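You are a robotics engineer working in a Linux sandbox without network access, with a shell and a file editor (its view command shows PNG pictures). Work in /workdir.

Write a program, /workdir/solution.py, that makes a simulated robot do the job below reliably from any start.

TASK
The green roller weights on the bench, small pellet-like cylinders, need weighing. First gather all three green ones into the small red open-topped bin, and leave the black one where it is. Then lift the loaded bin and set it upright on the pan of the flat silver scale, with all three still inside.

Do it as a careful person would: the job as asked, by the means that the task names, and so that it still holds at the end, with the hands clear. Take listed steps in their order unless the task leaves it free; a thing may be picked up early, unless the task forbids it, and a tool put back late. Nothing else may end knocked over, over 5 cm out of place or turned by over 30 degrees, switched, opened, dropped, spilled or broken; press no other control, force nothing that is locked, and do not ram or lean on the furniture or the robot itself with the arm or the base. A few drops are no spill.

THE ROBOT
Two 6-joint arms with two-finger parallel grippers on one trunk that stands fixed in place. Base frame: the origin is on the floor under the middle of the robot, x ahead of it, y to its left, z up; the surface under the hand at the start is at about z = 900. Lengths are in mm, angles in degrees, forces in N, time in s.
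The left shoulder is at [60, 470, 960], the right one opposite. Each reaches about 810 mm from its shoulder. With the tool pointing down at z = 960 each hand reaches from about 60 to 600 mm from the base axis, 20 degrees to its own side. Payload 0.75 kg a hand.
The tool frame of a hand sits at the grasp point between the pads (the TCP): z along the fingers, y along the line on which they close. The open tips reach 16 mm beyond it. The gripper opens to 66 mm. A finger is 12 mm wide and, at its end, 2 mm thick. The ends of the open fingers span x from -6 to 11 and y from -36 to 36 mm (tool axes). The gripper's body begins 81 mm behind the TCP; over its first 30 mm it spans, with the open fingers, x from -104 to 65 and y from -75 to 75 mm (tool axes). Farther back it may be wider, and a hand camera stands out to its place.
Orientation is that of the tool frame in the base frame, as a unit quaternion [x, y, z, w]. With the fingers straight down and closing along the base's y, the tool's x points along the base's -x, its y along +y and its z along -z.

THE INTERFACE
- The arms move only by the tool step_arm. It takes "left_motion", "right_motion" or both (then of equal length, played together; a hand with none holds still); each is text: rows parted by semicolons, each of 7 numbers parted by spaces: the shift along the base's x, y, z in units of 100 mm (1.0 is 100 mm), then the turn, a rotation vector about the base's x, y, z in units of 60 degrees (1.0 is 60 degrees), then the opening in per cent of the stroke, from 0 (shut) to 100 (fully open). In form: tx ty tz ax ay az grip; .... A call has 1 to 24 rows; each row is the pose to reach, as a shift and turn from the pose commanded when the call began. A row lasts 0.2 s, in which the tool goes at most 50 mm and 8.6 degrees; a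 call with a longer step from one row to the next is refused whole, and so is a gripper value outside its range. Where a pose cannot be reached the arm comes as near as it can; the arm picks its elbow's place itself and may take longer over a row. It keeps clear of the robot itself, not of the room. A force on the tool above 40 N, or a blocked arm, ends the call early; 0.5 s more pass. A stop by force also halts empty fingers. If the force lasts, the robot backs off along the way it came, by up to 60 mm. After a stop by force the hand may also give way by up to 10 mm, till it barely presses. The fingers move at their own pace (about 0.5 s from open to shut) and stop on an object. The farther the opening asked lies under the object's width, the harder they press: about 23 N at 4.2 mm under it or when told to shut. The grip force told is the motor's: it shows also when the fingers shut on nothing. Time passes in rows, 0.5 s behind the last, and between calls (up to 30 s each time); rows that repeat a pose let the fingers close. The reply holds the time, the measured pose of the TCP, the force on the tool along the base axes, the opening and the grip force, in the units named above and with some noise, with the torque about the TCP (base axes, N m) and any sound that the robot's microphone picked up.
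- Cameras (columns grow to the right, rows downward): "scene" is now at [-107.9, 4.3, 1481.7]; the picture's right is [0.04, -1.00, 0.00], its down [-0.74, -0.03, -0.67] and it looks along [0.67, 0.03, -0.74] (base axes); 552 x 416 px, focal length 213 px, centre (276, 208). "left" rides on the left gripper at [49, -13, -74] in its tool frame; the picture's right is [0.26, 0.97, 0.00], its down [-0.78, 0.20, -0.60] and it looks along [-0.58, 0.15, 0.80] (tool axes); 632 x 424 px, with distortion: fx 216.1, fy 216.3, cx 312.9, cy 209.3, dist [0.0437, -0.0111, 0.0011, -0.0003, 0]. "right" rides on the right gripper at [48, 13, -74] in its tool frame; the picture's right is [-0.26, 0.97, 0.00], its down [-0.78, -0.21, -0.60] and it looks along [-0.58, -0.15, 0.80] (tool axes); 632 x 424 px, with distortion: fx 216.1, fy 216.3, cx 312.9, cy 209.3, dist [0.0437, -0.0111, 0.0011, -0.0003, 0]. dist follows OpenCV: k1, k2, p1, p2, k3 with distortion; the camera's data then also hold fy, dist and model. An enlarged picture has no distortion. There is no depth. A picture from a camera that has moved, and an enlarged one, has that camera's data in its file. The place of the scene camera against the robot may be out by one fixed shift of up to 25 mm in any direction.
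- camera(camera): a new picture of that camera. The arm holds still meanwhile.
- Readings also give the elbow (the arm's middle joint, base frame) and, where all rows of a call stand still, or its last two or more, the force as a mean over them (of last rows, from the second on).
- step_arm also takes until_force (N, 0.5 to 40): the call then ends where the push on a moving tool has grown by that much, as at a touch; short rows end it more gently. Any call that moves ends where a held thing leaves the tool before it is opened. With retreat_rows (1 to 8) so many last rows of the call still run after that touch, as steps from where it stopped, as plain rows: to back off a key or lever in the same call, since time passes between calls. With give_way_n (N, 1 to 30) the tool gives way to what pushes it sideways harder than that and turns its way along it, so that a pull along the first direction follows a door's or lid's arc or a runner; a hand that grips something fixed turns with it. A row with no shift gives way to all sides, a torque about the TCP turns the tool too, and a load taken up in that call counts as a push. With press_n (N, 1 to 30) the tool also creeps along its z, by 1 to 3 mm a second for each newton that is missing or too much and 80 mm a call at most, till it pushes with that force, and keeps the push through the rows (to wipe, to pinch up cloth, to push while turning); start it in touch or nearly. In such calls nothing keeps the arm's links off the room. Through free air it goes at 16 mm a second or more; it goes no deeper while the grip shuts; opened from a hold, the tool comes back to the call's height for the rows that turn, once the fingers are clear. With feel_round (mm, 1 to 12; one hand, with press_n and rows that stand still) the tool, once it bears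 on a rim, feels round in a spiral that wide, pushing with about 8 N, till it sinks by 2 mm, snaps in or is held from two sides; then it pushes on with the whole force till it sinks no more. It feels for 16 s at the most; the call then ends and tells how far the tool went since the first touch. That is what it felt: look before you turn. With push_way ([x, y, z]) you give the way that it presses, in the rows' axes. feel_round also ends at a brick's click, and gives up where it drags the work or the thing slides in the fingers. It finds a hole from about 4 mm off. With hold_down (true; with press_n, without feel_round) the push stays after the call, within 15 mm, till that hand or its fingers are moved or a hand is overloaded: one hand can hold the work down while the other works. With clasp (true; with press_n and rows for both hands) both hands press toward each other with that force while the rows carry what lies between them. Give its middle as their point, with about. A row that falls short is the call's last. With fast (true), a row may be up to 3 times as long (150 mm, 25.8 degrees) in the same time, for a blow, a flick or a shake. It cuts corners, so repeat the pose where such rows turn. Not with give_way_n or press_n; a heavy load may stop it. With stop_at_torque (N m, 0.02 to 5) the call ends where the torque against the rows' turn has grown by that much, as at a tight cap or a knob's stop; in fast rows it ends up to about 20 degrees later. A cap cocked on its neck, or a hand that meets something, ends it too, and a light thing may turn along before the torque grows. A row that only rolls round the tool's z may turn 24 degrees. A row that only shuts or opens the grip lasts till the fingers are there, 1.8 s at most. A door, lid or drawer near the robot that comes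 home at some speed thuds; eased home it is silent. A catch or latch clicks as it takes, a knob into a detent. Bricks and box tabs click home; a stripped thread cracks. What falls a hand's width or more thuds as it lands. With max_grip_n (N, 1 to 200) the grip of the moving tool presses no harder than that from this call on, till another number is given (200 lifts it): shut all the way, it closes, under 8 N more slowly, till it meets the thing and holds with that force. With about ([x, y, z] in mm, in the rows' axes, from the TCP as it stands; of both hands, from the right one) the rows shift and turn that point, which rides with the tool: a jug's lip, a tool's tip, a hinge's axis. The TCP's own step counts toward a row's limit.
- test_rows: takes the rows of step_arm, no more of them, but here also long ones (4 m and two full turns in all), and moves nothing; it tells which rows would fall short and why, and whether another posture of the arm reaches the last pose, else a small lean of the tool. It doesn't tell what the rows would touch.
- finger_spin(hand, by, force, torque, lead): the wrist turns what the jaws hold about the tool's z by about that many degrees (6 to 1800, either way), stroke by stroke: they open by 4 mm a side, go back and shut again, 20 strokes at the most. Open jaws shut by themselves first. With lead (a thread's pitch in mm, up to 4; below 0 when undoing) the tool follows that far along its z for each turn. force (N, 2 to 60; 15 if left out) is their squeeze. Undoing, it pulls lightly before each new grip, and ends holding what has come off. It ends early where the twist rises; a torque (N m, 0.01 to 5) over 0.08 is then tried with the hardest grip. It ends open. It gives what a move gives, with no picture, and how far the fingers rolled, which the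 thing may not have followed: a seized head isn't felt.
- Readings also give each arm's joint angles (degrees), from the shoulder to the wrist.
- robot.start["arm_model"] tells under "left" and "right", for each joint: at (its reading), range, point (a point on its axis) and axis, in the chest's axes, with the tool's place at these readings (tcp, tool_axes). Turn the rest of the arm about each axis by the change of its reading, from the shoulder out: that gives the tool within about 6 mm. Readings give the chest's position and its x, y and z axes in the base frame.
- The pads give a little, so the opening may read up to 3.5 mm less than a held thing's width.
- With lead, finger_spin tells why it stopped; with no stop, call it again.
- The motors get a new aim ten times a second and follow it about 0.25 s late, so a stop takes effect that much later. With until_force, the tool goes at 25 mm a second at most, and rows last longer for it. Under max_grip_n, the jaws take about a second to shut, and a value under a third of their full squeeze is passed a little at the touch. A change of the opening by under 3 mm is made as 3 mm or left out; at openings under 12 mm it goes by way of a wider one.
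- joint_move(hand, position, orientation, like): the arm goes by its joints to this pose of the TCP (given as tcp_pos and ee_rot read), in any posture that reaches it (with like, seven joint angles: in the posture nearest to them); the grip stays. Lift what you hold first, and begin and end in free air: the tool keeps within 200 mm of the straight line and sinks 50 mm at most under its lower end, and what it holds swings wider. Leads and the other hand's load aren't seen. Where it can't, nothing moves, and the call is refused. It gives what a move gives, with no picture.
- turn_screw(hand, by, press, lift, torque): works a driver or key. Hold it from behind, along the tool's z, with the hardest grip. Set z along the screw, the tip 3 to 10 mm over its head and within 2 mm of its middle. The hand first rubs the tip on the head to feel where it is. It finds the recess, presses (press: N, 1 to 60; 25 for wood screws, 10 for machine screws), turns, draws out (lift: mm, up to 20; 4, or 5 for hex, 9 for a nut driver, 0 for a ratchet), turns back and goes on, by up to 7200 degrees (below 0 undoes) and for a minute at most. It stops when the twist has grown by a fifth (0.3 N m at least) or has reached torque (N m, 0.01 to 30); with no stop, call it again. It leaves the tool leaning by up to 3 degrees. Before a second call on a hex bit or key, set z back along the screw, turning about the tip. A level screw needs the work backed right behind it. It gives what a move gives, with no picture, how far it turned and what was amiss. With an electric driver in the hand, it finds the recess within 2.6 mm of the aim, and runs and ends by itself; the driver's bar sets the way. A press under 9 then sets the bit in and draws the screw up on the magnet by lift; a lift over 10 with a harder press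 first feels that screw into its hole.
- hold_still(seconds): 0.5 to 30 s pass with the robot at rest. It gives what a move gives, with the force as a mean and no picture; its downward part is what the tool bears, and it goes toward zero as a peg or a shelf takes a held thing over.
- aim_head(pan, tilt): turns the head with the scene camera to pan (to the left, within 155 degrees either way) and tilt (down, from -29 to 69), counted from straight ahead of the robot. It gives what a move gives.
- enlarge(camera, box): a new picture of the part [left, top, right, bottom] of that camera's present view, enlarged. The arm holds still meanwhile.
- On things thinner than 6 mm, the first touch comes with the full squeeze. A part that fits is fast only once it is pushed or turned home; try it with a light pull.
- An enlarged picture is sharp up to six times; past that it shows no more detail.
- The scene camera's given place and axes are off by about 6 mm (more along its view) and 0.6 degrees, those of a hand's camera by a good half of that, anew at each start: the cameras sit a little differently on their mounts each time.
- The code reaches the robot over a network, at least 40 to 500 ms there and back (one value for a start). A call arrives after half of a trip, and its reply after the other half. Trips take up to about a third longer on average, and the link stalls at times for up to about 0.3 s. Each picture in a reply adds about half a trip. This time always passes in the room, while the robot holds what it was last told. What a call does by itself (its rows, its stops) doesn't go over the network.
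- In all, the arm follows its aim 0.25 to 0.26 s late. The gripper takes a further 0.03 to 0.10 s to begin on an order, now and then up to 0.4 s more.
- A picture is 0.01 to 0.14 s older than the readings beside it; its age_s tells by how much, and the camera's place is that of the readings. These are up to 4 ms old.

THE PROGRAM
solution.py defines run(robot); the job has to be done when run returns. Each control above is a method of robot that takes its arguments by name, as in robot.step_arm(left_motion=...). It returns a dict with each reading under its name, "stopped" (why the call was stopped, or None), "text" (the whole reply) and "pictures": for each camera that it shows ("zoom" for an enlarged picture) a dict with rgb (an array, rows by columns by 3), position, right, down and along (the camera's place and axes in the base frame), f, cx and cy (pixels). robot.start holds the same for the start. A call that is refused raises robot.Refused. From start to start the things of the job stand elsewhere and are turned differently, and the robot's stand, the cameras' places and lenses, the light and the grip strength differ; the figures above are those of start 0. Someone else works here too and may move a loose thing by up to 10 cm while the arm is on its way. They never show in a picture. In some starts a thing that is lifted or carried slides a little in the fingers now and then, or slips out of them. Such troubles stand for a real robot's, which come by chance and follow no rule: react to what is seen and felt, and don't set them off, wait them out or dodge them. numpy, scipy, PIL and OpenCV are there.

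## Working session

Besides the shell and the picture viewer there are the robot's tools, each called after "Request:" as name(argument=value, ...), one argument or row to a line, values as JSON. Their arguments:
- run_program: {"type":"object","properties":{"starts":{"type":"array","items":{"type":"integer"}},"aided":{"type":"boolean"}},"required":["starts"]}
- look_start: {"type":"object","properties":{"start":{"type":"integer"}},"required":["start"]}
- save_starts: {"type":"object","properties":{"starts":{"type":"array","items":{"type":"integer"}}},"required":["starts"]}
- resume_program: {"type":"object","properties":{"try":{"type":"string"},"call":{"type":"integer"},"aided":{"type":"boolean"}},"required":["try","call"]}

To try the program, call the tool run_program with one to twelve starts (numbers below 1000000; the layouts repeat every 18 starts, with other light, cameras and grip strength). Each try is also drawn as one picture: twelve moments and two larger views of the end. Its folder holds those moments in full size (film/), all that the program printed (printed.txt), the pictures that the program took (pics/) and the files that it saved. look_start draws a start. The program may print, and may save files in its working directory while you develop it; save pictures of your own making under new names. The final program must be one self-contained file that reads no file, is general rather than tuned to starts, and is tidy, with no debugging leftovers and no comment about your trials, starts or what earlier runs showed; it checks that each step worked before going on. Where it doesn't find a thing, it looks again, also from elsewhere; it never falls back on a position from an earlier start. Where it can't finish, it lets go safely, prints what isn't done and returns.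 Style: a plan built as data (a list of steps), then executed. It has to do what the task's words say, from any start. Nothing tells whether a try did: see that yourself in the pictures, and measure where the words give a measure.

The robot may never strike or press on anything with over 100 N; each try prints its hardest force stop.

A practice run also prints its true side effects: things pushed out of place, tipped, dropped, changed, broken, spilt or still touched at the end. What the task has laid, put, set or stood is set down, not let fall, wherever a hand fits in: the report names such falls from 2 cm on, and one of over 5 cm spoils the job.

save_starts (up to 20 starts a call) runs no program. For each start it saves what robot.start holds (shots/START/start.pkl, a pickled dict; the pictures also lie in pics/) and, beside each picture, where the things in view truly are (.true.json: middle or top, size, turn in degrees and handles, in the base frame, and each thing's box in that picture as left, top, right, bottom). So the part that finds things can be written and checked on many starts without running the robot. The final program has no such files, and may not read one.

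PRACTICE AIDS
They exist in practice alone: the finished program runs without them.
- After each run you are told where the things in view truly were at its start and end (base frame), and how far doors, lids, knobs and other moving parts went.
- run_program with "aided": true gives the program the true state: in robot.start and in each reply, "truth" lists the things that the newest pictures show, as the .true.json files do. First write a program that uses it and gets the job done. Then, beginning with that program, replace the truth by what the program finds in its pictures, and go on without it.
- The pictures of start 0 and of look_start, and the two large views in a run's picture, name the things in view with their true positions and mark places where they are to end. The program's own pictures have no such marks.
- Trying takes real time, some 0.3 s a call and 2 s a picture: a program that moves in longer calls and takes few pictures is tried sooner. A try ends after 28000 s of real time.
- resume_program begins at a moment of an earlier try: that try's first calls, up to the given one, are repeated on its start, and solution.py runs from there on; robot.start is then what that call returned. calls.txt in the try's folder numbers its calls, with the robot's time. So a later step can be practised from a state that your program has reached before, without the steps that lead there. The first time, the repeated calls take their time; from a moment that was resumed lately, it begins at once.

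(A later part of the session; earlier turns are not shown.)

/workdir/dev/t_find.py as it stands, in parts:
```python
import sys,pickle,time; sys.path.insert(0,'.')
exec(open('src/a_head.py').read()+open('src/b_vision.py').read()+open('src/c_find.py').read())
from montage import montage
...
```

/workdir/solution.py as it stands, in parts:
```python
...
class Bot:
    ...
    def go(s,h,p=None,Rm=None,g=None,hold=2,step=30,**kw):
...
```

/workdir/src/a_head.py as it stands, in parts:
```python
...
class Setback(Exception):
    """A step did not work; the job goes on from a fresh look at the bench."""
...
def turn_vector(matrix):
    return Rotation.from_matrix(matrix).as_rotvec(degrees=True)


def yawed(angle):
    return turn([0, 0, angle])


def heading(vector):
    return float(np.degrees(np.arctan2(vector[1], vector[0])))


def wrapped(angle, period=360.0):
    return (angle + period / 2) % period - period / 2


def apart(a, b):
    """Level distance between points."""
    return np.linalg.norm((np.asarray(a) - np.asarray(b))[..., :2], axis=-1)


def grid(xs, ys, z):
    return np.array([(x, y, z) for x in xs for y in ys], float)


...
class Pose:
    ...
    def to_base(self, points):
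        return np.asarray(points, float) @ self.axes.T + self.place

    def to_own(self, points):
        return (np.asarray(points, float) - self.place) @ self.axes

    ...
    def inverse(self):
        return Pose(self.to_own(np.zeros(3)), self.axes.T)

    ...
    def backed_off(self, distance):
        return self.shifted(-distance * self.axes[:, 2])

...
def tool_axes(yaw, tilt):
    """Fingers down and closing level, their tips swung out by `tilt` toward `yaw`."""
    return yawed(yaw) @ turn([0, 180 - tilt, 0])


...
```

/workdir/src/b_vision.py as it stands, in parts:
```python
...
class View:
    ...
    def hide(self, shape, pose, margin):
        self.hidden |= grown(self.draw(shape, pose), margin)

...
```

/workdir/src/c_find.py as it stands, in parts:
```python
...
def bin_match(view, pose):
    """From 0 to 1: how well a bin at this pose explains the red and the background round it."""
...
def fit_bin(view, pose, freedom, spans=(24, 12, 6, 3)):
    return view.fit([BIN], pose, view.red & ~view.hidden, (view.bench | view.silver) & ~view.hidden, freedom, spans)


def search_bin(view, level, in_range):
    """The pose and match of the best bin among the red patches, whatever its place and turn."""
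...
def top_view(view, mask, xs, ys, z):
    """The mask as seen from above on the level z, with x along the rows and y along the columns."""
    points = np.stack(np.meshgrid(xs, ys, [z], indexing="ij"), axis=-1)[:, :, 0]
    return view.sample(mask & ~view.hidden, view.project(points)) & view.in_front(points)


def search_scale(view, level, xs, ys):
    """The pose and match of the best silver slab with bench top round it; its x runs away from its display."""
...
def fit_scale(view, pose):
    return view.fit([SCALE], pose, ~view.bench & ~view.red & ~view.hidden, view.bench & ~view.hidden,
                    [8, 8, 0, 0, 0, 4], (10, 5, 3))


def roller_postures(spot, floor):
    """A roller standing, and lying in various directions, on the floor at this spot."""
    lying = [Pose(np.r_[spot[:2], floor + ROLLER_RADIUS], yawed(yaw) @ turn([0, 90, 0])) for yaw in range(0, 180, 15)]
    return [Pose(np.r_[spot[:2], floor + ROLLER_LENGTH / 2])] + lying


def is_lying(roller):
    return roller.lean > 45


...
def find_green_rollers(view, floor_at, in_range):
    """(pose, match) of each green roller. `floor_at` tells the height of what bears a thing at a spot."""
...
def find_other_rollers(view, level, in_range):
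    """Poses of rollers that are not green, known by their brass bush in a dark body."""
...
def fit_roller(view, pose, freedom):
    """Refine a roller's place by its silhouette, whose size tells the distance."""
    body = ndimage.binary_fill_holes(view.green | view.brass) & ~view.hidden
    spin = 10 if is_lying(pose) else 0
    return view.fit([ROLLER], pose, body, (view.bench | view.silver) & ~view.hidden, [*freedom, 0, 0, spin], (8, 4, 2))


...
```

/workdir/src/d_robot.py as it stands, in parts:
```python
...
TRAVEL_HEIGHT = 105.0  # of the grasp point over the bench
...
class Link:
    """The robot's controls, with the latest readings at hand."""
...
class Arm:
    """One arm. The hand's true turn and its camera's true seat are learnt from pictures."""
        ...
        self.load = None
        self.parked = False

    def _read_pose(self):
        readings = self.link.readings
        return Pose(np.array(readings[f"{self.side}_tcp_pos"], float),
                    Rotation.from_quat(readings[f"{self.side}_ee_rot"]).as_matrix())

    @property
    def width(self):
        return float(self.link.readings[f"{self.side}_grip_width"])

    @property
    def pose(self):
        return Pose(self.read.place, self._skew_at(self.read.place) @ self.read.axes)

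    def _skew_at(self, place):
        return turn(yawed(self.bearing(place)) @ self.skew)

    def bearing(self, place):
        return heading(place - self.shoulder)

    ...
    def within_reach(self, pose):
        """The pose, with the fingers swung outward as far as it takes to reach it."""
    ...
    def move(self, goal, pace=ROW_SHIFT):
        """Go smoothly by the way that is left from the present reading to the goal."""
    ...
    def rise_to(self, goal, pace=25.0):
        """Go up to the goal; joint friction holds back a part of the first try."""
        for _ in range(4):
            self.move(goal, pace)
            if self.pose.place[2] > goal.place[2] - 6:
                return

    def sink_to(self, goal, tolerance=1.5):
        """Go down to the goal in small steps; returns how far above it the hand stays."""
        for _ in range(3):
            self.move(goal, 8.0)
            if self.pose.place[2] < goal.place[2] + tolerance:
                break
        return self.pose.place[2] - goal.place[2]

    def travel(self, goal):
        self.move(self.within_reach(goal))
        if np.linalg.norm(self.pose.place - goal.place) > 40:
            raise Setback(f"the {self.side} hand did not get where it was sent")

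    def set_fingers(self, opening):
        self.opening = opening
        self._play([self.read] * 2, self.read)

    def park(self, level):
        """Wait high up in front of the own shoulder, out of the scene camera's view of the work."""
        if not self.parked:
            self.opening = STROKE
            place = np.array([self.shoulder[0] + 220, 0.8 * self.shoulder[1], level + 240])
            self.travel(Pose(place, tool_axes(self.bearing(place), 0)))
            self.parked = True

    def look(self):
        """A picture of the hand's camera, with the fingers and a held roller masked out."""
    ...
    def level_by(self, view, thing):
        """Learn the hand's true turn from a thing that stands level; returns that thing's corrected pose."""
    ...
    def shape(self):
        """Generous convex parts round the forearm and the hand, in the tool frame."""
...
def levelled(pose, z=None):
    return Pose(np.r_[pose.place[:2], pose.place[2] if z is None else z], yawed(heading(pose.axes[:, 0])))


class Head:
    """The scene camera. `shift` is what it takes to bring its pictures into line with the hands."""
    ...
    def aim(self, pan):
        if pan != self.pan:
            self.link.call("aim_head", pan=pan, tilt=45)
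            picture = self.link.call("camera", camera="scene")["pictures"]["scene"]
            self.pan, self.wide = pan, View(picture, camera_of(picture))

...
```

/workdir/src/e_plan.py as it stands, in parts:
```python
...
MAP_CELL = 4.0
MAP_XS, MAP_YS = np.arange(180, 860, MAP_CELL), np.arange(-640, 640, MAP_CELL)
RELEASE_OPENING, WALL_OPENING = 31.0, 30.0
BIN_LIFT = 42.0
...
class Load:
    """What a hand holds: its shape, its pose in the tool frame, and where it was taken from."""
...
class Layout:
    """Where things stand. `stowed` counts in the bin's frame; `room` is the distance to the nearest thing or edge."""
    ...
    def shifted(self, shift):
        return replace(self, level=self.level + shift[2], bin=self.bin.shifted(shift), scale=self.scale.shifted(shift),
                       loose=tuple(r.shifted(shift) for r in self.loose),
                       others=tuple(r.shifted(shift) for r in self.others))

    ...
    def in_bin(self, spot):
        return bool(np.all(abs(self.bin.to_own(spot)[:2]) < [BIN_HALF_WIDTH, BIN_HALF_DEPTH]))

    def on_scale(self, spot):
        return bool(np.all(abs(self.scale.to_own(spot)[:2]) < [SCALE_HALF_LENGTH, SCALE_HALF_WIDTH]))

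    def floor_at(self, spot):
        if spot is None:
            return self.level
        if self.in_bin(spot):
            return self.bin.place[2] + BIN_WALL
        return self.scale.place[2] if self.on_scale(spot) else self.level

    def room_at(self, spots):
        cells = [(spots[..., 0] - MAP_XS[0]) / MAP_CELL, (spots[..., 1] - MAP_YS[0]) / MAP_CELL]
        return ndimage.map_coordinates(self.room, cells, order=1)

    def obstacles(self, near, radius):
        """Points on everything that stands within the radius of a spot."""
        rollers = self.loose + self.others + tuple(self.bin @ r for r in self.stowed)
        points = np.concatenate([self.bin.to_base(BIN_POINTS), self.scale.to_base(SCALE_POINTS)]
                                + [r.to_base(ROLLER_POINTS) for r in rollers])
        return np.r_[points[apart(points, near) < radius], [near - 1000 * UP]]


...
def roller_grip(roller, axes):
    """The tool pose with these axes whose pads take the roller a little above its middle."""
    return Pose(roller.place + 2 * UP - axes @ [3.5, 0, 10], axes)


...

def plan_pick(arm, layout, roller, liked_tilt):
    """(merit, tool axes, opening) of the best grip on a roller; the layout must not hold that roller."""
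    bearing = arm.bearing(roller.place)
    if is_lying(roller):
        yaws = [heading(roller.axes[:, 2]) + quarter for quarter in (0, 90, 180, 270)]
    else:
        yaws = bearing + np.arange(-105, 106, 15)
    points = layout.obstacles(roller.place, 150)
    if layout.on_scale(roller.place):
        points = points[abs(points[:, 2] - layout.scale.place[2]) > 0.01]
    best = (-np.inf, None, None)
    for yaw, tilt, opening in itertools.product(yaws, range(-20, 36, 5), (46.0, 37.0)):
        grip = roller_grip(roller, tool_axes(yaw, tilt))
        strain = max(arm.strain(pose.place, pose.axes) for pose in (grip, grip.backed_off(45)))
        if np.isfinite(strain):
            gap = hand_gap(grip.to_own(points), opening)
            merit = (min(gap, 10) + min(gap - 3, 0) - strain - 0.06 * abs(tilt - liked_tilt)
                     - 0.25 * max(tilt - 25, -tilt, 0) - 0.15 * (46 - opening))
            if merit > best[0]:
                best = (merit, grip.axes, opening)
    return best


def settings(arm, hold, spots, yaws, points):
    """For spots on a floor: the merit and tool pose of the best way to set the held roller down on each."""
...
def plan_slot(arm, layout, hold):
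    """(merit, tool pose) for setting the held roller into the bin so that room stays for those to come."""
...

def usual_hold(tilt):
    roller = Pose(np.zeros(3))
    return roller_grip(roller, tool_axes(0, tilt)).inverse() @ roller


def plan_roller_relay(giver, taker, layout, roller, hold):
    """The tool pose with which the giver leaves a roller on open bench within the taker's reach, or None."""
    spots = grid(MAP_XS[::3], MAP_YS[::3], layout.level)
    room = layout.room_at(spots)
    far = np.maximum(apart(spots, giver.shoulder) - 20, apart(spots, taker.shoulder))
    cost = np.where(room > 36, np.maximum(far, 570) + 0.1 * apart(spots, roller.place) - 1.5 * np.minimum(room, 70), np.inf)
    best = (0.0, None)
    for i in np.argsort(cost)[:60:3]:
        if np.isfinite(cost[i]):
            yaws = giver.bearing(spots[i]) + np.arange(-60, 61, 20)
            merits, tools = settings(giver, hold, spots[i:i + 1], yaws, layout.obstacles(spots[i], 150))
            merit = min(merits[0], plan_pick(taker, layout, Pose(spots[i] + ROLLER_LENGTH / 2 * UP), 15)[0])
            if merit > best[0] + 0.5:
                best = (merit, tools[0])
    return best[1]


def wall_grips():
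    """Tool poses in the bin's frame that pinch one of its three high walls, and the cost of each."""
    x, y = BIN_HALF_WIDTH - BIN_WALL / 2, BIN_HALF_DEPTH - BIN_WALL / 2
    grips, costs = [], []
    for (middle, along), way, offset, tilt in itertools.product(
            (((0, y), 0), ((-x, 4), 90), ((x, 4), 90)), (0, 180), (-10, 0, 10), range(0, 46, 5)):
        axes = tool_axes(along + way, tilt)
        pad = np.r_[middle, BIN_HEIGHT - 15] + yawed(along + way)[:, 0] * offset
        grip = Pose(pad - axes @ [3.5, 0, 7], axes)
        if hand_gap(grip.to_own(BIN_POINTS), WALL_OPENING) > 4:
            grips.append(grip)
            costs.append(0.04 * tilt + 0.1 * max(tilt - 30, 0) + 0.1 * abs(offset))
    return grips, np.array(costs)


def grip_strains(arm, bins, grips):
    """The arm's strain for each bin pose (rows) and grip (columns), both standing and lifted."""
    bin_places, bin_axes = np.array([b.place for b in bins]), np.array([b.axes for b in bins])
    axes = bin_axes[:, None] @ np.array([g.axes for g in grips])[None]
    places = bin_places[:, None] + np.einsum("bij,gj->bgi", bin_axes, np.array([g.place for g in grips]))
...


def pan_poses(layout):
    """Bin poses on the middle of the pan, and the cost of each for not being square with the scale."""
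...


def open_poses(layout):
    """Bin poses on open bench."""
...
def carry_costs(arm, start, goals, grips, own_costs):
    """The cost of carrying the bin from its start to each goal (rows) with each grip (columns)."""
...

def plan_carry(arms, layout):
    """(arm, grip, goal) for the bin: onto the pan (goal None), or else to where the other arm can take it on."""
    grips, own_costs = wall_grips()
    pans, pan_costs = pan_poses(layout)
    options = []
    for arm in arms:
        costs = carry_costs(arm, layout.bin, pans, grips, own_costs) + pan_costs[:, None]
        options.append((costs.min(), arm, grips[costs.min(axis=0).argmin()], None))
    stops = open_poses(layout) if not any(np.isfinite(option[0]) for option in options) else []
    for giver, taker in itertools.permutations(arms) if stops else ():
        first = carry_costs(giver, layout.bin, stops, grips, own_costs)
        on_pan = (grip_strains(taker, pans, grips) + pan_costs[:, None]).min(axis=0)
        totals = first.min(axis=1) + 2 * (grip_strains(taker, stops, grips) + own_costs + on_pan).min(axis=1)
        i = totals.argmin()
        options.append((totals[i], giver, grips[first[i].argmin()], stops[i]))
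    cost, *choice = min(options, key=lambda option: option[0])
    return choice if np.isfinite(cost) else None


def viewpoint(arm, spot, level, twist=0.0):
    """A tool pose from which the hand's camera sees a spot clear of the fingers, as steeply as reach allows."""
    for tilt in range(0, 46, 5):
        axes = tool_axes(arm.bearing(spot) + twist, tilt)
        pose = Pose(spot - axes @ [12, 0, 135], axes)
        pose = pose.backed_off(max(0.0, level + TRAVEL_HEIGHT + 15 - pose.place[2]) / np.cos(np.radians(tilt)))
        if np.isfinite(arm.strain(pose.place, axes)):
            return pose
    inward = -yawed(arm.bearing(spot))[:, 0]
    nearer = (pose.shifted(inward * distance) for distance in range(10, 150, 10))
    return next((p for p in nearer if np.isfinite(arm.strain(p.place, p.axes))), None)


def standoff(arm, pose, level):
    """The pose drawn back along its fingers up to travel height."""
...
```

```bash
cd /workdir; python3 - <<'E'
import re
p='src/d_robot.py'; s=open(p).read()
old=s[s.index("    def sink_to("):s.index("    def travel(")]
new='''    def sink_to(self, goal, tolerance=2.0):
        """Go down to the goal, making up for joint friction; returns how far above it the hand stays."""
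        for attempt in range(5):
            before = self.pose.place[2]
            self.move(Pose(np.r_[goal.place[:2], min(goal.place[2], before)], goal.axes), 10.0)
            above = self.pose.place[2] - goal.place[2]
            landed = attempt > 1 and above > tolerance and before - self.pose.place[2] < 0.3 * above
            if landed or max(above, apart(self.pose.place, goal.place)) < tolerance:
                break
        trace("  sink", attempt + 1, self.pose.place - goal.place, turn_vector(self.pose.axes @ goal.axes.T))
        return above

'''
s=s.replace(old,new)
open(p,'w').write(s)

p='src/e_plan.py'; s=open(p).read()
old=s[s.index("def plan_roller_relay("):s.index("def wall_grips(")]
new='''def plan_setting(arm, layout, spot, hold):
    """(merit, tool pose) for setting the held roller down on a spot of the bench."""
    yaws = arm.bearing(spot) + np.arange(-80, 81, 20)
    merits, tools = settings(arm, hold, spot[None], yaws, layout.obstacles(spot, 150))
    return merits[0], tools[0]


def open_spot(giver, taker, layout, near, hold):
    """A spot on open bench where the giver can leave a roller and the taker can pick it up, or None."""
    spots = grid(MAP_XS[::3], MAP_YS[::3], layout.level)
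    room = np.minimum.reduce([layout.room_at(spots), apart(spots, layout.bin.place) - 65]
                             + [apart(spots, r.place) - ROLLER_RADIUS for r in layout.loose])
    far = np.maximum(apart(spots, giver.shoulder) - 20, apart(spots, taker.shoulder))
    cost = np.where(room > 30, np.maximum(far, 570) + 0.1 * apart(spots, near) - 1.5 * np.minimum(room, 70), np.inf)
    best = (0.0, None)
    for i in np.argsort(cost)[:60:3]:
        if np.isfinite(cost[i]):
            merit = min(plan_setting(giver, layout, spots[i], hold)[0], plan_pick(taker, layout, standing(spots[i]))[0])
            if merit > best[0] + 0.5:
                best = (merit, spots[i])
    return best[1]


'''
s=s.replace(old,new)
s=s.replace("def plan_pick(arm, layout, roller, liked_tilt):","def plan_pick(arm, layout, roller, liked_tilt=15):")
s=s.replace('''def usual_hold(tilt):
    roller = Pose(np.zeros(3))
    return roller_grip(roller, tool_axes(0, tilt)).inverse() @ roller
''','''def hold_with(axes):
    """A standing roller's pose in the tool frame when it is gripped with these tool axes."""
    roller = Pose(np.zeros(3))
    return roller_grip(roller, axes).inverse() @ roller
''')
old=s[s.index("def plan_carry("):s.index("def viewpoint(")]
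new='''def plan_carries(arms, layout):
    """(arm, grip, goal) of each carry that brings the bin onto the pan (goal None): one, or a relay of two."""
    grips, own_costs = wall_grips()
    pans, pan_costs = pan_poses(layout)
    options = []
    for arm in arms:
        costs = carry_costs(arm, layout.bin, pans, grips, own_costs) + pan_costs[:, None]
        options.append((costs.min(), [(arm, grips[costs.min(axis=0).argmin()], None)]))
    stops = open_poses(layout) if not any(np.isfinite(cost) for cost, _ in options) else []
    for giver, taker in itertools.permutations(arms) if stops else ():
        first = carry_costs(giver, layout.bin, stops, grips, own_costs)
        on_pan = (grip_strains(taker, pans, grips) + pan_costs[:, None]).min(axis=0)
        second = grip_strains(taker, stops, grips) + own_costs + on_pan
        totals = first.min(axis=1) + 2 * second.min(axis=1)
        i = totals.argmin()
        options.append((totals[i], [(giver, grips[first[i].argmin()], stops[i]), (taker, grips[second[i].argmin()], None)]))
    cost, carries = min(options, key=lambda option: option[0])
    return carries if np.isfinite(cost) else []


def plan_pan_pose(arm, layout, bin_pose, grip):
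    """The pose on the pan to which the arm best brings the bin that it holds."""
    pans, pan_costs = pan_poses(layout)
    turning = np.array([abs(wrapped(heading(pan.axes[:, 0]) - heading(bin_pose.axes[:, 0]))) for pan in pans])
    costs = grip_strains(arm, pans, [grip])[:, 0] + pan_costs + 0.008 * turning
    return pans[costs.argmin()] if np.isfinite(costs.min()) else None


'''
s=s.replace(old,new)
s=s.replace('''    @property
    def pan(self):''','''    def without(self, roller):
        return replace(self, loose=tuple(r for r in self.loose if apart(r.place, roller.place) > 15))

    @property
    def pan(self):''')
open(p,'w').write(s)

p='src/c_find.py'; s=open(p).read()
s=s.replace('''def roller_postures(spot, floor):''','''def standing(spot):
    """A roller that stands on this spot."""
    return Pose(spot + ROLLER_LENGTH / 2 * UP)


def roller_postures(spot, floor):''')
s=s.replace("return [Pose(np.r_[spot[:2], floor + ROLLER_LENGTH / 2])] + lying","return [standing(np.r_[spot[:2], floor])] + lying")
open(p,'w').write(s)
E
cat > src/f_job.py <<'E'


# ---------------------------------------------------------------- looking

PAN_TOLERANCE = 14.0


def on_bench(spot):
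    return MAP_XS[0] < spot[0] < 760 and abs(spot[1]) < MAP_YS[-1]


def merged(known, more):
    """The known rollers, and those of the others that are not among them."""
    for roller in more:
        if all(apart(roller.place, other.place) > 17 for other in known):
            known += (roller,)
    return known


class Watch:
    """Keeps the layout up to date through the three cameras."""

    def __init__(self, head, arms):
        self.head, self.arms = head, arms
        self.level, self.layout = NOMINAL_BENCH, None

    def clear_way(self, worker=None):
        for arm in self.arms:
            if arm is not worker:
                arm.park(self.level)

    def zoom(self, spot, half_width):
        view = self.head.zoom(spot, half_width)
        for arm in self.arms:
            view.hide(arm.shape(), arm.pose, 3)
        return view

    def scene_bin(self, guess):
        """The bin's pose from an enlarged scene picture of where it is thought to be."""
        view = self.zoom(guess.place + 25 * UP, 110)
        pose, _ = search_bin(view, guess.place[2], on_bench)
        pose = pose and fit_bin(view, pose, [20, 20, 20, 3, 3, 5], (4, 3))
        trace("  scene bin", pose and pose.place, pose and [heading(pose.axes[:, 0]), pose.lean, bin_match(view, pose)])
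        return pose if pose and bin_match(view, pose) > 0.6 else None

    def survey(self):
        """Map the bench with the scene camera, turning the head if the bin or the scale is not found."""
        self.clear_way()
        for pan in (0, 30, -30):
            self.head.aim(pan)
            tiles = [self.zoom(np.array([480, y + 5 * pan, self.level]), 330) for y in (200, -200)]
            bin_pose, _ = max((search_bin(tile, self.level, on_bench) for tile in tiles), key=lambda found: found[1])
            bin_pose = bin_pose and self.scene_bin(bin_pose)
            if bin_pose and self.layout is None:
                bin_pose = self.shift_scene(tiles, bin_pose, (self.level - bin_pose.place[2]) * UP)
            scale, match = max((search_scale(tile, self.level, MAP_XS, MAP_YS) for tile in tiles), key=lambda found: found[1])
            trace("  scale", scale.place, [heading(scale.axes[:, 0]), match])
            if bin_pose and match > 0.5:
                self.layout = self.map_of(tiles, Layout(self.level, bin_pose, scale))
                return
        raise Setback("the bin or the scale is not in sight")

    def shift_scene(self, views, pose, shift):
        self.head.shift = self.head.shift + shift
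        for view in views:
            view.camera = view.camera.shifted(shift)
        return pose.shifted(shift)

    @staticmethod
    def map_of(tiles, layout):
        """The layout with its loose rollers and its free room."""
        if layout.bin.lean < 5:
            floor = layout.scale.place[2] if layout.on_scale(layout.bin.place) else layout.level
            layout = replace(layout, bin=levelled(layout.bin, floor))
        greens = sorted((found for tile in tiles for found in find_green_rollers(tile, layout.floor_at, on_bench)),
                        key=lambda found: -found[1])
        trace("  greens", *[(r.place, round(float(m), 2), is_lying(r)) for r, m in greens])
        loose = merged((), (roller for roller, match in greens if match > 0.3 and not layout.in_bin(roller.place)))
        others = merged(loose, (r for tile in tiles for r in find_other_rollers(tile, layout.level, on_bench)))[len(loose):]
        cells = grid(MAP_XS, MAP_YS, layout.level)
        free = np.all(abs(layout.bin.to_own(cells)[:, :2]) < [BIN_HALF_WIDTH + 6, BIN_HALF_DEPTH + 6], axis=1)
        for roller in loose:
            free |= apart(cells, roller.place) < 34
        free = free.reshape(len(MAP_XS), -1)
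        for tile in tiles:
            free |= top_view(tile, tile.bench, MAP_XS, MAP_YS, layout.level)
        room = MAP_CELL * ndimage.distance_transform_edt(np.pad(free, 1))[1:-1, 1:-1]
        return replace(layout, loose=loose, others=others, room=room)

    def register(self):
        """Bring the scene camera into line with the hands, by the bin that all of them see."""
        self.survey()
        seen_from_head = self.layout.bin
        sightings = []
        for arm in sorted(self.arms, key=lambda arm: apart(arm.shoulder, seen_from_head.place)):
            for twist in (0, 0):
                self.go_look(arm, self.layout.bin.place, twist)
                self.sight_bin(arm, 60)
            sightings.append(self.layout.bin)
        self.clear_way()
        again = self.scene_bin(seen_from_head)
        if again is None or apart(again.place, seen_from_head.place) > 10:
            raise Setback("the bin was moved")
        self.head.shift = self.head.shift + sightings[0].place - seen_from_head.place
        self.level += sightings[0].place[2] - seen_from_head.place[2]
        trace("registered", self.head.shift, self.level, *[a.skew for a in self.arms])

    def go_look(self, arm, spot, twist=0.0):
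        pose = viewpoint(arm, spot, self.level, twist)
        if pose is None:
            raise Setback(f"the {arm.side} hand cannot get a view")
        self.clear_way(arm)
        arm.travel(pose)

    def sight_bin(self, arm, leeway):
        """Find the bin in the hand's picture, within the leeway of its known place; returns the picture."""
        view, known = arm.look(), self.layout.bin
        pose = fit_bin(view, known, [12, 12, 8, 3, 3, 5], (32, 20, 10, 5, 3))
        if bin_match(view, pose) < 0.85:
            found, _ = search_bin(view, known.place[2], lambda spot: apart(spot, known.place) < 170)
            if found is not None:
                turned = wrapped(heading(found.axes[:, 0]) - heading(known.axes[:, 0]), 90)
                found = fit_bin(view, Pose(found.place, yawed(turned) @ known.axes), [12, 12, 8, 3, 3, 5])
                pose = max(pose, found, key=lambda p: bin_match(view, p))
        trace("  hand bin", arm.side, arm.pose.place, pose.place, pose.place - known.place, turn_vector(pose.axes @ known.axes.T), bin_match(view, pose))
        if bin_match(view, pose) < 0.7:
            raise Setback("the hand's camera does not find the bin")
        if known.lean < 1 and pose.lean < 9:
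            pose = arm.level_by(view, pose)
        self.layout = replace(self.layout, bin=pose)
        if apart(pose.place, known.place) > leeway or abs(turn_vector(pose.axes @ known.axes.T)[2]) > 15:
            raise Setback("the bin was moved")
        return view

    def sight_roller(self, arm, known, leeway):
        """Find a roller in the hand's picture, within the leeway of its known place."""
        view = arm.look()
        layout = self.layout.shifted((known.place[2] - self.rest_height(known)) * UP)
        found = [r for r, match in find_green_rollers(view, layout.floor_at, lambda spot: apart(spot, known.place) < 60)
                 if match > 0.3]
        roller = min(found, key=lambda r: apart(r.place, known.place), default=None)
        if roller is None or apart(roller.place, known.place) > leeway:
            raise Setback("the roller is not where it was")
        roller = fit_roller(view, roller, [8, 8, 5])
        trace("  hand roller", arm.side, roller.place, roller.place - known.place, arm.pose.to_own(roller.place), is_lying(roller))
        return roller

    def rest_height(self, roller):
        return self.layout.floor_at(roller.place) + (ROLLER_RADIUS if is_lying(roller) else ROLLER_LENGTH / 2)

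    def note_rollers(self, view):
        """Add the rollers that a hand's picture shows to those in the bin and the loose ones."""
        layout = self.layout
        found = find_green_rollers(view, layout.floor_at, lambda spot: on_bench(spot) and apart(spot, view.camera.place) < 220)
        trace("  hand greens", *[(r.place, round(float(m), 2), is_lying(r), layout.in_bin(r.place)) for r, m in found])
        inside = [layout.bin.inverse() @ r for r, match in found if layout.in_bin(r.place) and match > 0.2]
        outside = [r for r, match in found if not layout.in_bin(r.place) and match > 0.45]
        self.layout = replace(layout, stowed=merged(layout.stowed, inside), loose=merged(layout.loose, outside))

    def count(self, arm):
        """Look into the bin from above, and note afresh what it holds."""
        self.go_look(arm, self.layout.bin.place)
        view = self.sight_bin(arm, 25)
        self.layout = replace(self.layout, stowed=())
        self.note_rollers(view)

    def take_stock(self):
        """Survey the bench and look into the bin; where rollers are missing, look for them from elsewhere."""
        self.survey()
        by_distance = sorted(self.arms, key=lambda arm: apart(arm.shoulder, self.layout.bin.place))
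        self.count(by_distance[0])
        middle = self.layout.bin.place
        lookouts = [(arm, middle + shift, twist) for arm in by_distance
                    for shift, twist in (([0, 0, 0], 60), ([0, 0, 0], -60), ([70, 0, 0], 0))]
        lookouts += [(self.arms[int(y < 0)], np.array([x, y, self.level]), 0) for y in (80, -80, 260, -260, 440, -440) for x in (400, 530)]
        for arm, spot, twist in lookouts:
            if len(self.layout.stowed) + len(self.layout.loose) >= ROLLERS_WANTED:
                return
            if viewpoint(arm, spot, self.level, twist) is not None:
                self.go_look(arm, spot, twist)
                self.note_rollers(self.sight_bin(arm, 25) if apart(spot, middle) < 80 else arm.look())

    def sight_scale(self):
        view = self.zoom(self.layout.scale.place, 260)
        scale = fit_scale(view, self.layout.scale)
        trace("  scale again", scale.place - self.layout.scale.place)
        self.layout = replace(self.layout, scale=scale)

    def sight_held_bin(self, arm):
        """The held bin's pose in the tool frame, or None if the picture does not show it in the fingers."""
        view, known = arm.look(), arm.pose @ arm.load.hold
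        pose = fit_bin(view, known, [6, 6, 6, 6, 6, 4], (40, 24, 12, 6, 3))
        trace("  held bin", pose.place, pose.place - known.place, turn_vector(pose.axes @ known.axes.T), pose.lean, bin_match(view, pose))
        if bin_match(view, pose) < 0.7 or pose.to_own(arm.pose.to_base([0, 0, TIP_Z]))[2] > BIN_HEIGHT - 3:
            return None
        return arm.pose.inverse() @ pose


# ---------------------------------------------------------------- handling

class Hands:
    """The steps of the job. Each one checks its outcome and raises a Setback if it did not work."""

    def __init__(self, watch):
        self.watch = watch

    @property
    def layout(self):
        return self.watch.layout

    def withdraw(self, arm):
        arm.rise_to(standoff(arm, arm.pose, self.watch.level + 8))

    def pick(self, arm, roller, liked_tilt):
        """Take a roller from the bench."""
        watch = self.watch
        watch.clear_way(arm)
        watch.layout = around = self.layout.without(roller)
        merit, axes, arm.opening = plan_pick(arm, around, roller, liked_tilt)
        trace("  pick merit", merit)
        if axes is None:
            arm.opening = STROKE
            raise Setback("the roller is out of reach")
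        arm.travel(standoff(arm, roller_grip(roller, axes), watch.level))
        known = roller
        for back, leeway in ((55, 25), (24, 12), (0, 8)):
            roller = watch.sight_roller(arm, roller, leeway)
            if is_lying(roller) != is_lying(known):
                raise Setback("the roller does not stand as it did")
            arm.sink_to(roller_grip(roller, axes).backed_off(back), 2.0 if back < 30 else 6.0)
        roller = watch.sight_roller(arm, roller, 8)
        if np.linalg.norm(arm.pose.place - roller_grip(roller, axes).place) > 3:
            arm.sink_to(roller_grip(roller, axes))
        hold = arm.pose.inverse() @ roller
        arm.set_fingers(0)
        arm.load = Load(ROLLER, Pose(hold.place * [1, 0, 1], hold.axes), roller)
        trace("  gripped", arm.width, hold.place)
        self.check_roller_held(arm)
        self.withdraw(arm)
        self.check_roller_held(arm)

    @staticmethod
    def check_roller_held(arm):
        if not arm.has_roller:
            raise Setback("the fingers do not hold the roller")

    def release(self, arm, opening):
        arm.set_fingers(opening)
        arm.load = None
        self.withdraw(arm)

    def leave(self, arm, spot):
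        """Set the held roller down on a spot of the bench."""
        _, tool = plan_setting(arm, self.layout, spot, arm.load.hold)
        arm.travel(standoff(arm, tool, self.watch.level))
        arm.sink_to(tool.backed_off(25), 4.0)
        self.check_roller_held(arm)
        if arm.sink_to(tool.shifted(-2 * UP)) > 10:
            raise Setback("the roller came to rest on something")
        self.release(arm, 46)

    def stow(self, arm):
        """Set the held roller down in the bin."""
        watch, hold = self.watch, arm.load.hold
        before = len(self.layout.stowed)
        merit, tool = plan_slot(arm, self.layout, hold)
        if not np.isfinite(merit):
            raise Setback("the bin is out of reach")
        slot = self.layout.bin.inverse() @ tool
        trace("  slot", merit, (slot @ hold).place, tool.lean, (tool @ hold).lean)
        arm.travel(standoff(arm, tool, watch.level))
        for back, leeway in ((66, 20), (30, 10)):
            watch.sight_bin(arm, leeway)
            arm.sink_to((self.layout.bin @ slot).backed_off(back), 1.5)
            self.check_roller_held(arm)
        if arm.sink_to((self.layout.bin @ slot).shifted(-UP), 1.5) > 10:
            raise Setback("the roller came to rest on something")
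        self.release(arm, RELEASE_OPENING)
        watch.count(arm)
        if len(self.layout.stowed) <= before:
            raise Setback("the bin shows no more rollers than before")

    def lift_bin(self, arm, grip):
        """Pinch a wall of the bin and lift it."""
        watch = self.watch
        watch.clear_way(arm)
        arm.opening = WALL_OPENING
        arm.travel(standoff(arm, self.layout.bin @ grip, self.layout.bin.place[2] + 10))
        for back, leeway in ((36, 20), (0, 10)):
            watch.sight_bin(arm, leeway)
            above = arm.sink_to((self.layout.bin @ grip).backed_off(back))
        if above > 8:
            raise Setback("the fingers came to rest on something")
        origin = self.layout.bin
        hold = arm.pose.inverse() @ origin
        arm.set_fingers(0)
        arm.load = Load(BIN, hold, origin)
        trace("  gripped", arm.width)
        arm.rise_to(arm.pose.shifted(BIN_LIFT * UP), 10.0)
        self.check_bin_held(arm)

    def check_bin_held(self, arm):
        hold = self.watch.sight_held_bin(arm)
        if hold is None:
            arm.load = None
            raise Setback("the fingers do not hold the bin")
        arm.load = replace(arm.load, hold=hold)

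    def set_bin_down(self, arm, goal):
        """Carry the held bin low over the bench to the goal, or to the pan if that is None, and let go."""
        if goal is None:
            self.watch.sight_scale()
            goal = plan_pan_pose(arm, self.layout, arm.load.origin, self.upright_grip(arm))
            if goal is None:
                raise Setback("the pan is out of reach")
        over = goal.shifted((self.watch.level + BIN_LIFT - goal.place[2]) * UP)
        arm.move(arm.within_reach(over @ arm.load.hold.inverse()), 20.0)
        self.check_bin_held(arm)
        arm.sink_to(goal.shifted(12 * UP) @ arm.load.hold.inverse(), 3.0)
        self.check_bin_held(arm)
        if arm.sink_to(goal.shifted(-3 * UP) @ arm.load.hold.inverse()) > 12:
            raise Setback("the bin came to rest on something")
        self.watch.layout = replace(self.layout, bin=goal)
        self.release(arm, WALL_OPENING)
        self.watch.count(arm)
        if len(self.layout.stowed) < ROLLERS_WANTED:
            raise Setback("the bin does not show all the rollers")

    @staticmethod
    def upright_grip(arm):
        return arm.load.hold.inverse()

    def make_safe(self):
        """After a setback: set down what is held, and take the hands up."""
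        for arm in self.watch.arms:
            if arm.load is not None and arm.load.shape is ROLLER and not arm.has_roller:
                arm.load = None
            if arm.load is None:
                if arm.opening < WALL_OPENING:
                    arm.set_fingers(WALL_OPENING)
                if arm.pose.place[2] < self.watch.level + TRAVEL_HEIGHT - 10:
                    self.withdraw(arm)
            elif arm.load.shape is BIN:
                self.check_bin_held(arm)
                self.set_bin_down(arm, arm.load.origin)
            else:
                self.withdraw(arm)
                spot = open_spot(arm, arm, self.layout, arm.load.origin.place, arm.load.hold)
                self.leave(arm, np.r_[arm.load.origin.place[:2], self.watch.level] if spot is None else spot)


# ---------------------------------------------------------------- the plan

MOST_ROUNDS = 12


@dataclass(frozen=True)
class Step:
    what: str
    action: object
    arguments: tuple = ()


def gathering_steps(hands, arms, layout):
    """Each loose roller goes into the bin, by way of the other hand if the stowing hand cannot reach it."""
    slots = [(plan_slot(arm, layout, hold_with(tool_axes(0, 15))), arm) for arm in arms]
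    (_, slot), stower = max(slots, key=lambda entry: entry[0][0] - 0.01 * apart(entry[1].shoulder, layout.bin.place))
    helper = next(arm for arm in arms if arm is not stower)
    steps = []
    for _ in layout.loose[:ROLLERS_WANTED - len(layout.stowed)]:
        picks = [(plan_pick(stower, layout.without(r), r, slot.lean)[0], r) for r in layout.loose]
        merit, roller = max(picks, key=lambda pick: pick[0])
        layout = layout.without(roller)
        if merit < 2:
            other_merit, axes, _ = plan_pick(helper, layout, roller)
            spot = open_spot(helper, stower, layout, roller.place, hold_with(axes)) if other_merit > merit else None
            if spot is not None:
                steps += [Step("pick up a far roller", hands.pick, (helper, roller, 15)),
                          Step("leave it for the other hand", hands.leave, (helper, spot))]
                roller = standing(spot)
        steps += [Step("pick up a roller", hands.pick, (stower, roller, slot.lean)),
                  Step("set it into the bin", hands.stow, (stower,))]
    return steps


def carrying_steps(hands, arms, layout):
    steps = []
    for arm, grip, goal in plan_carries(arms, replace(layout, loose=())):
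        steps += [Step("lift the bin", hands.lift_bin, (arm, grip)),
                  Step("set it on the pan" if goal is None else "leave it for the other hand", hands.set_bin_down, (arm, goal))]
    return steps


def not_done(layout):
    """What is still to do, in words."""
    if layout is None:
        return ["the bin and the scale were not found"]
    left = []
    if len(layout.stowed) < ROLLERS_WANTED:
        left.append(f"only {len(layout.stowed)} of {ROLLERS_WANTED} green rollers are seen in the bin")
    if apart(layout.bin.place, layout.pan.place) > PAN_TOLERANCE or layout.bin.lean > 5:
        left.append("the bin does not stand on the pan")
    return left


def build_plan(hands, arms, layout):
    """The steps that lead from this layout to the finished job, as far as the things that were found allow."""
    steps = gathering_steps(hands, arms, layout) if len(layout.stowed) < ROLLERS_WANTED else []
    if len(layout.stowed) + len(layout.loose) >= ROLLERS_WANTED:
        steps += carrying_steps(hands, arms, layout)
    return steps


def attempt(step):
    """Run a step; tells whether it worked."""
    trace(step.what)
    try:
        step.action(*step.arguments)
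    except Setback as setback:
        print(f"{step.what}: {setback}")
        return False
    return True


def run(robot):
    link = Link(robot)
    arms = [Arm(link, side) for side in ("left", "right")]
    watch = Watch(Head(link), arms)
    hands = Hands(watch)
    make_safe = Step("set down what is held", hands.make_safe)
    registered = False
    for _ in range(MOST_ROUNDS):
        registered = registered or attempt(Step("line up the cameras", watch.register))
        if registered and attempt(Step("take stock", watch.take_stock)):
            if not not_done(watch.layout):
                break
            all(attempt(step) for step in build_plan(hands, arms, watch.layout))
        any(attempt(make_safe) for _ in range(3))
    attempt(Step("take the hands clear", watch.clear_way))
    left = not_done(watch.layout)
    print("Not done: " + "; ".join(left) if left else "Done: the bin stands on the pan with the three green rollers.")
E
python3 - <<'E'
p='/workdir/src/d_robot.py'; s=open(p).read()
s=s.replace('''    @property
    def pose(self):''','''    @property
    def has_roller(self):
        return 12 < self.width < 27

    @property
    def pose(self):''')
open(p,'w').write(s)
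E
cat > build.py <<'E'
"""python3 build.py [final]  -> solution.py (dev build logs calls and keeps trace lines)"""
import sys,glob,re
src=''.join(open(f).read() for f in sorted(glob.glob('/workdir/src/*.py')))
if 'final' in sys.argv:
    src=''.join(l for l in src.splitlines(True) if not l.lstrip().startswith('trace('))
else:
    src+=open('/workdir/dev/wrap.py').read()
open('/workdir/solution.py','w').write(src)
compile(src,'solution.py','exec'); print(len(src.splitlines()),'lines')
E
cat > dev/wrap.py <<'E'


# ---- development wrapper
import pickle, traceback, builtins
_LINES, _LOG = [], []
def _fmt(x):
    if isinstance(x, (np.ndarray, list)): return "[" + " ".join("%.1f" % v if abs(v) > 1 else "%.2f" % v for v in np.ravel(x)) + "]"
    if isinstance(x, tuple): return "(" + " ".join(_fmt(v) for v in x) + ")"
    if isinstance(x, (float, np.floating)): return "%.2f" % x
    return str(x)
def trace(*a):
    _LINES.append("%d %s" % (len(_LOG), " ".join(_fmt(x) for x in a)))
def print(*a):
    trace("PRINT", *a); builtins.print(len(_LOG), *a)
class _Rec:
    def __init__(s, r): s.r, s.start, s.Refused = r, r.start, r.Refused
    def __getattr__(s, n):
        def f(**k):
            try: r = getattr(s.r, n)(**k)
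            except s.Refused as e:
                _LOG.append((n, k, str(e))); raise
            _LOG.append((n, k, {**r, "pictures": {c: {a: b for a, b in p.items() if a != "rgb"} for c, p in r.get("pictures", {}).items()}}))
            return r
        return f
_run = run
def run(robot):
    try: _run(_Rec(robot))
    except Exception:
        print(traceback.format_exc()[-600:])
    finally:
        if not getattr(robot, "offline", False):
            open("trace.txt", "w").write("\n".join(_LINES) + "\n"); pickle.dump((robot.start, _LOG), open("log.pkl", "wb"))
E
python3 build.py
```

```text
1453 lines
```

Request:
run_program(
  starts=[0],
  aided=true,
)

```text
start 0: the program ran to its end; ended at 348 s after 188 calls; force stops 0; side effects: none; picture: runs/005_start0/film.png
truly, at the start (base frame, mm): sixteen gram roller weight middle [452.0, -115.0, 909.0], turned 143.0 degrees; parts bin middle [468.0, 72.0, 926.0], turned -91.0 degrees; sixteen gram roller weight middle [365.0, -4.0, 909.0], turned -86.0 degrees; sixteen gram roller weight middle [501.0, -87.0, 909.0], turned 48.0 degrees; parts scale pan top [428.0, 260.0, 918.0], turned -90.0 degrees; parts scale tare button middle [324.0, 205.0, 919.0], slid to -0.0 (shut 0.0, open 2.0); worn roller weight middle [340.0, 110.0, 909.0], turned 90.0 degrees; parts scale middle [410.0, 260.0, 909.0], turned -90.0 degrees; test plug lead middle [606.0, 117.0, 910.0]; test plug middle [630.0, 210.0, 942.0], turned 90.0 degrees; cloth middle [384.0, -454.0, 905.0], its own corners [[425.0, -503.0, 901.0], [428.0, -497.0, 902.0], [431.0, -493.0, 903.0], [424.0, -497.0, 906.0]], 29% lying open
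truly, at the end (base frame, mm): sixteen gram roller weight middle [425.0, 279.0, 930.0], turned 131.0 degrees; parts bin middle [428.0, 264.0, 944.0], turned -92.0 degrees; sixteen gram roller weight middle [423.0, 239.0, 930.0], turned -101.0 degrees; sixteen gram roller weight middle [456.0, 264.0, 930.0], turned 130.0 degrees; parts scale pan top [428.0, 260.0, 918.0], turned -90.0 degrees; parts scale tare button middle [324.0, 205.0, 919.0], slid to -0.0 (shut 0.0, open 2.0); parts scale middle [410.0, 260.0, 909.0], turned -90.0 degrees; cloth middle [384.0, -454.0, 905.0], its own corners [[425.0, -503.0, 901.0], [428.0, -497.0, 902.0], [431.0, -493.0, 903.0], [424.0, -497.0, 906.0]], 29% lying open; flat lead battery middle [420.0, 600.0, 959.0], turned -90.0 degrees; worn roller weight middle [340.0, 110.0, 909.0], turned 90.0 degrees; charging plug lead middle [604.0, 438.0, 910.0]; soldering iron lead middle [511.0, -578.0, 906.0]; charging plug middle [630.0, 530.0, 942.0], turned 90.0 degrees; test plug middle [630.0, 210.0, 942.0], turned 90.0 degrees; charger mode dial middle [690.0, 480.0, 969.0], turned to 0.0 degrees (shut 0.0, open 120.0)
truly, parts that move: parts scale tare button slides from 0 (shut) to 2 (open) mm: -0 at the start, -0 to -0 on the way, -0 at the end; load key slides from 0 (shut) to 4 (open) mm: -0 at the start, -0 to -0 on the way, -0 at the end; injector fuel head turns from 0 (shut) to 85 (open) degrees: 85 at the start, 85 to 85 on the way, 85 at the end; injector test key slides from 0 (shut) to 4 (open) mm: -0 at the start, -0 to -0 on the way, -0 at the end; charger mode dial turns from 0 (shut) to 120 (open) degrees: 0 at the start, 0 to 0 on the way, 0 at the end
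188 Done: the bin stands on the pan with the three green rollers.
```

```bash
cd /workdir; cat runs/005_start0/trace.txt | cut -c1-190
```

```text
cat: runs/005_start0/trace.txt: No such file or directory
```

View /workdir/runs/005_start0/film.png

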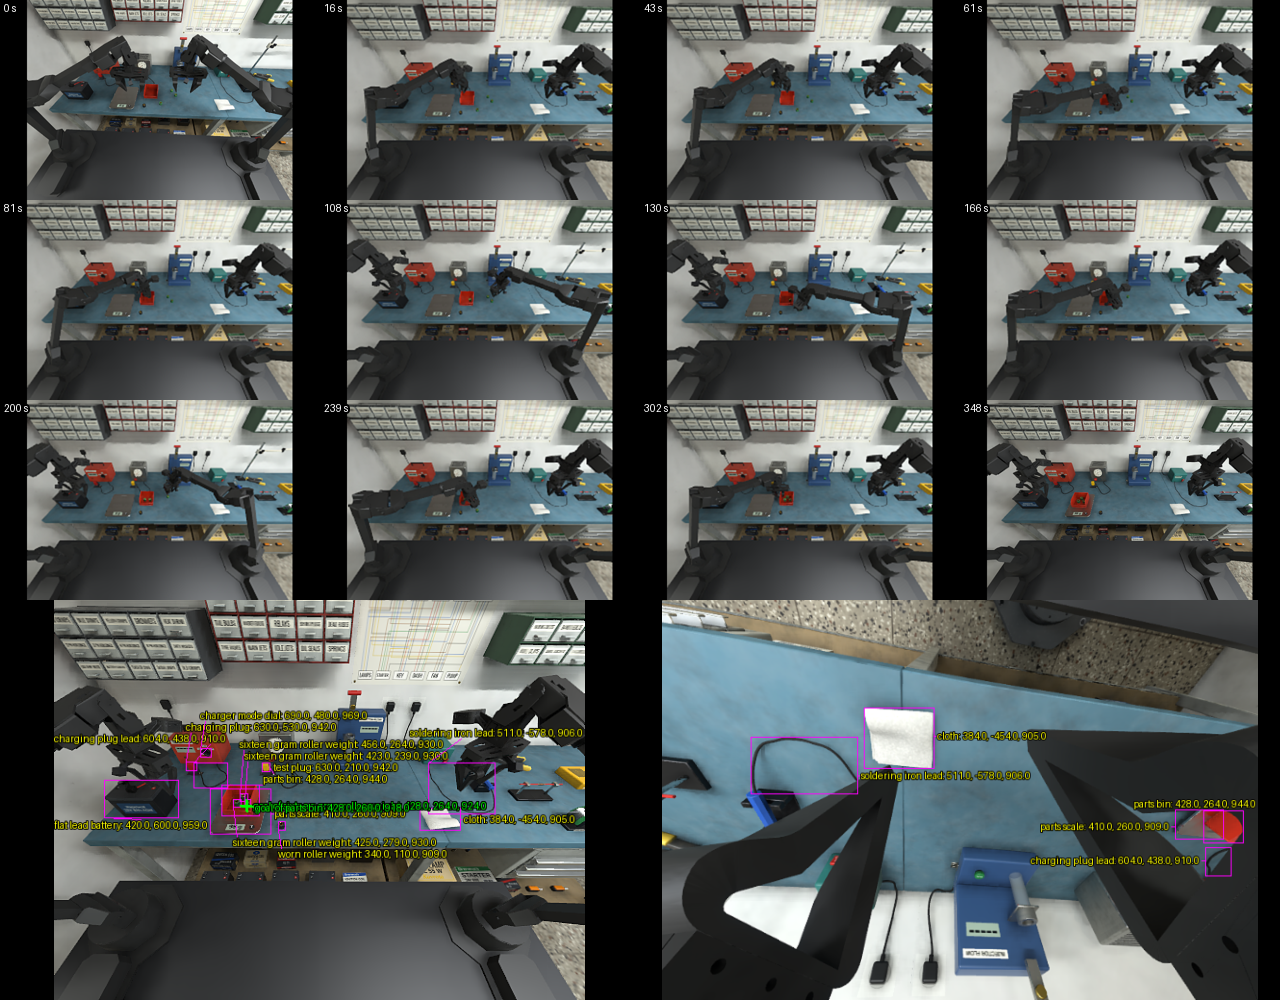

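```bash
cd /workdir; ls -la runs/005_start0 | head -20; find / -name "trace*.txt" -newer build.py 2>/dev/null | head
```

```text
total 1544
drwxr-xr-x 4 agent agent    4096 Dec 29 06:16 .
drwxr-xr-x 9 agent agent    4096 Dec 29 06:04 ..
-rw-r--r-- 1 agent agent    3683 Jan  1  1970 calls.txt
drwxr-xr-x 2 agent agent    4096 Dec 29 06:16 film
-rw-r--r-- 1 agent agent 1484311 Jan  1  1970 film.png
drwxr-xr-x 2 agent agent    4096 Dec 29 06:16 pics
-rw-r--r-- 1 agent agent      66 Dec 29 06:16 printed.txt
-rw-r--r-- 1 agent agent   69524 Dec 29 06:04 solution.py
```

```bash
cd /workdir; sed -i 's/if not getattr(robot, "offline", False):/if type(robot).__name__ != "Replay":/' dev/wrap.py; python3 build.py; ls runs/005_start0/pics | grep -c png; awk '{print $4}' runs/005_start0/calls.txt | sort | uniq -c
```

```text
1453 lines
56
      1 aim_head
     42 camera
     11 enlarge
    134 step_arm
```

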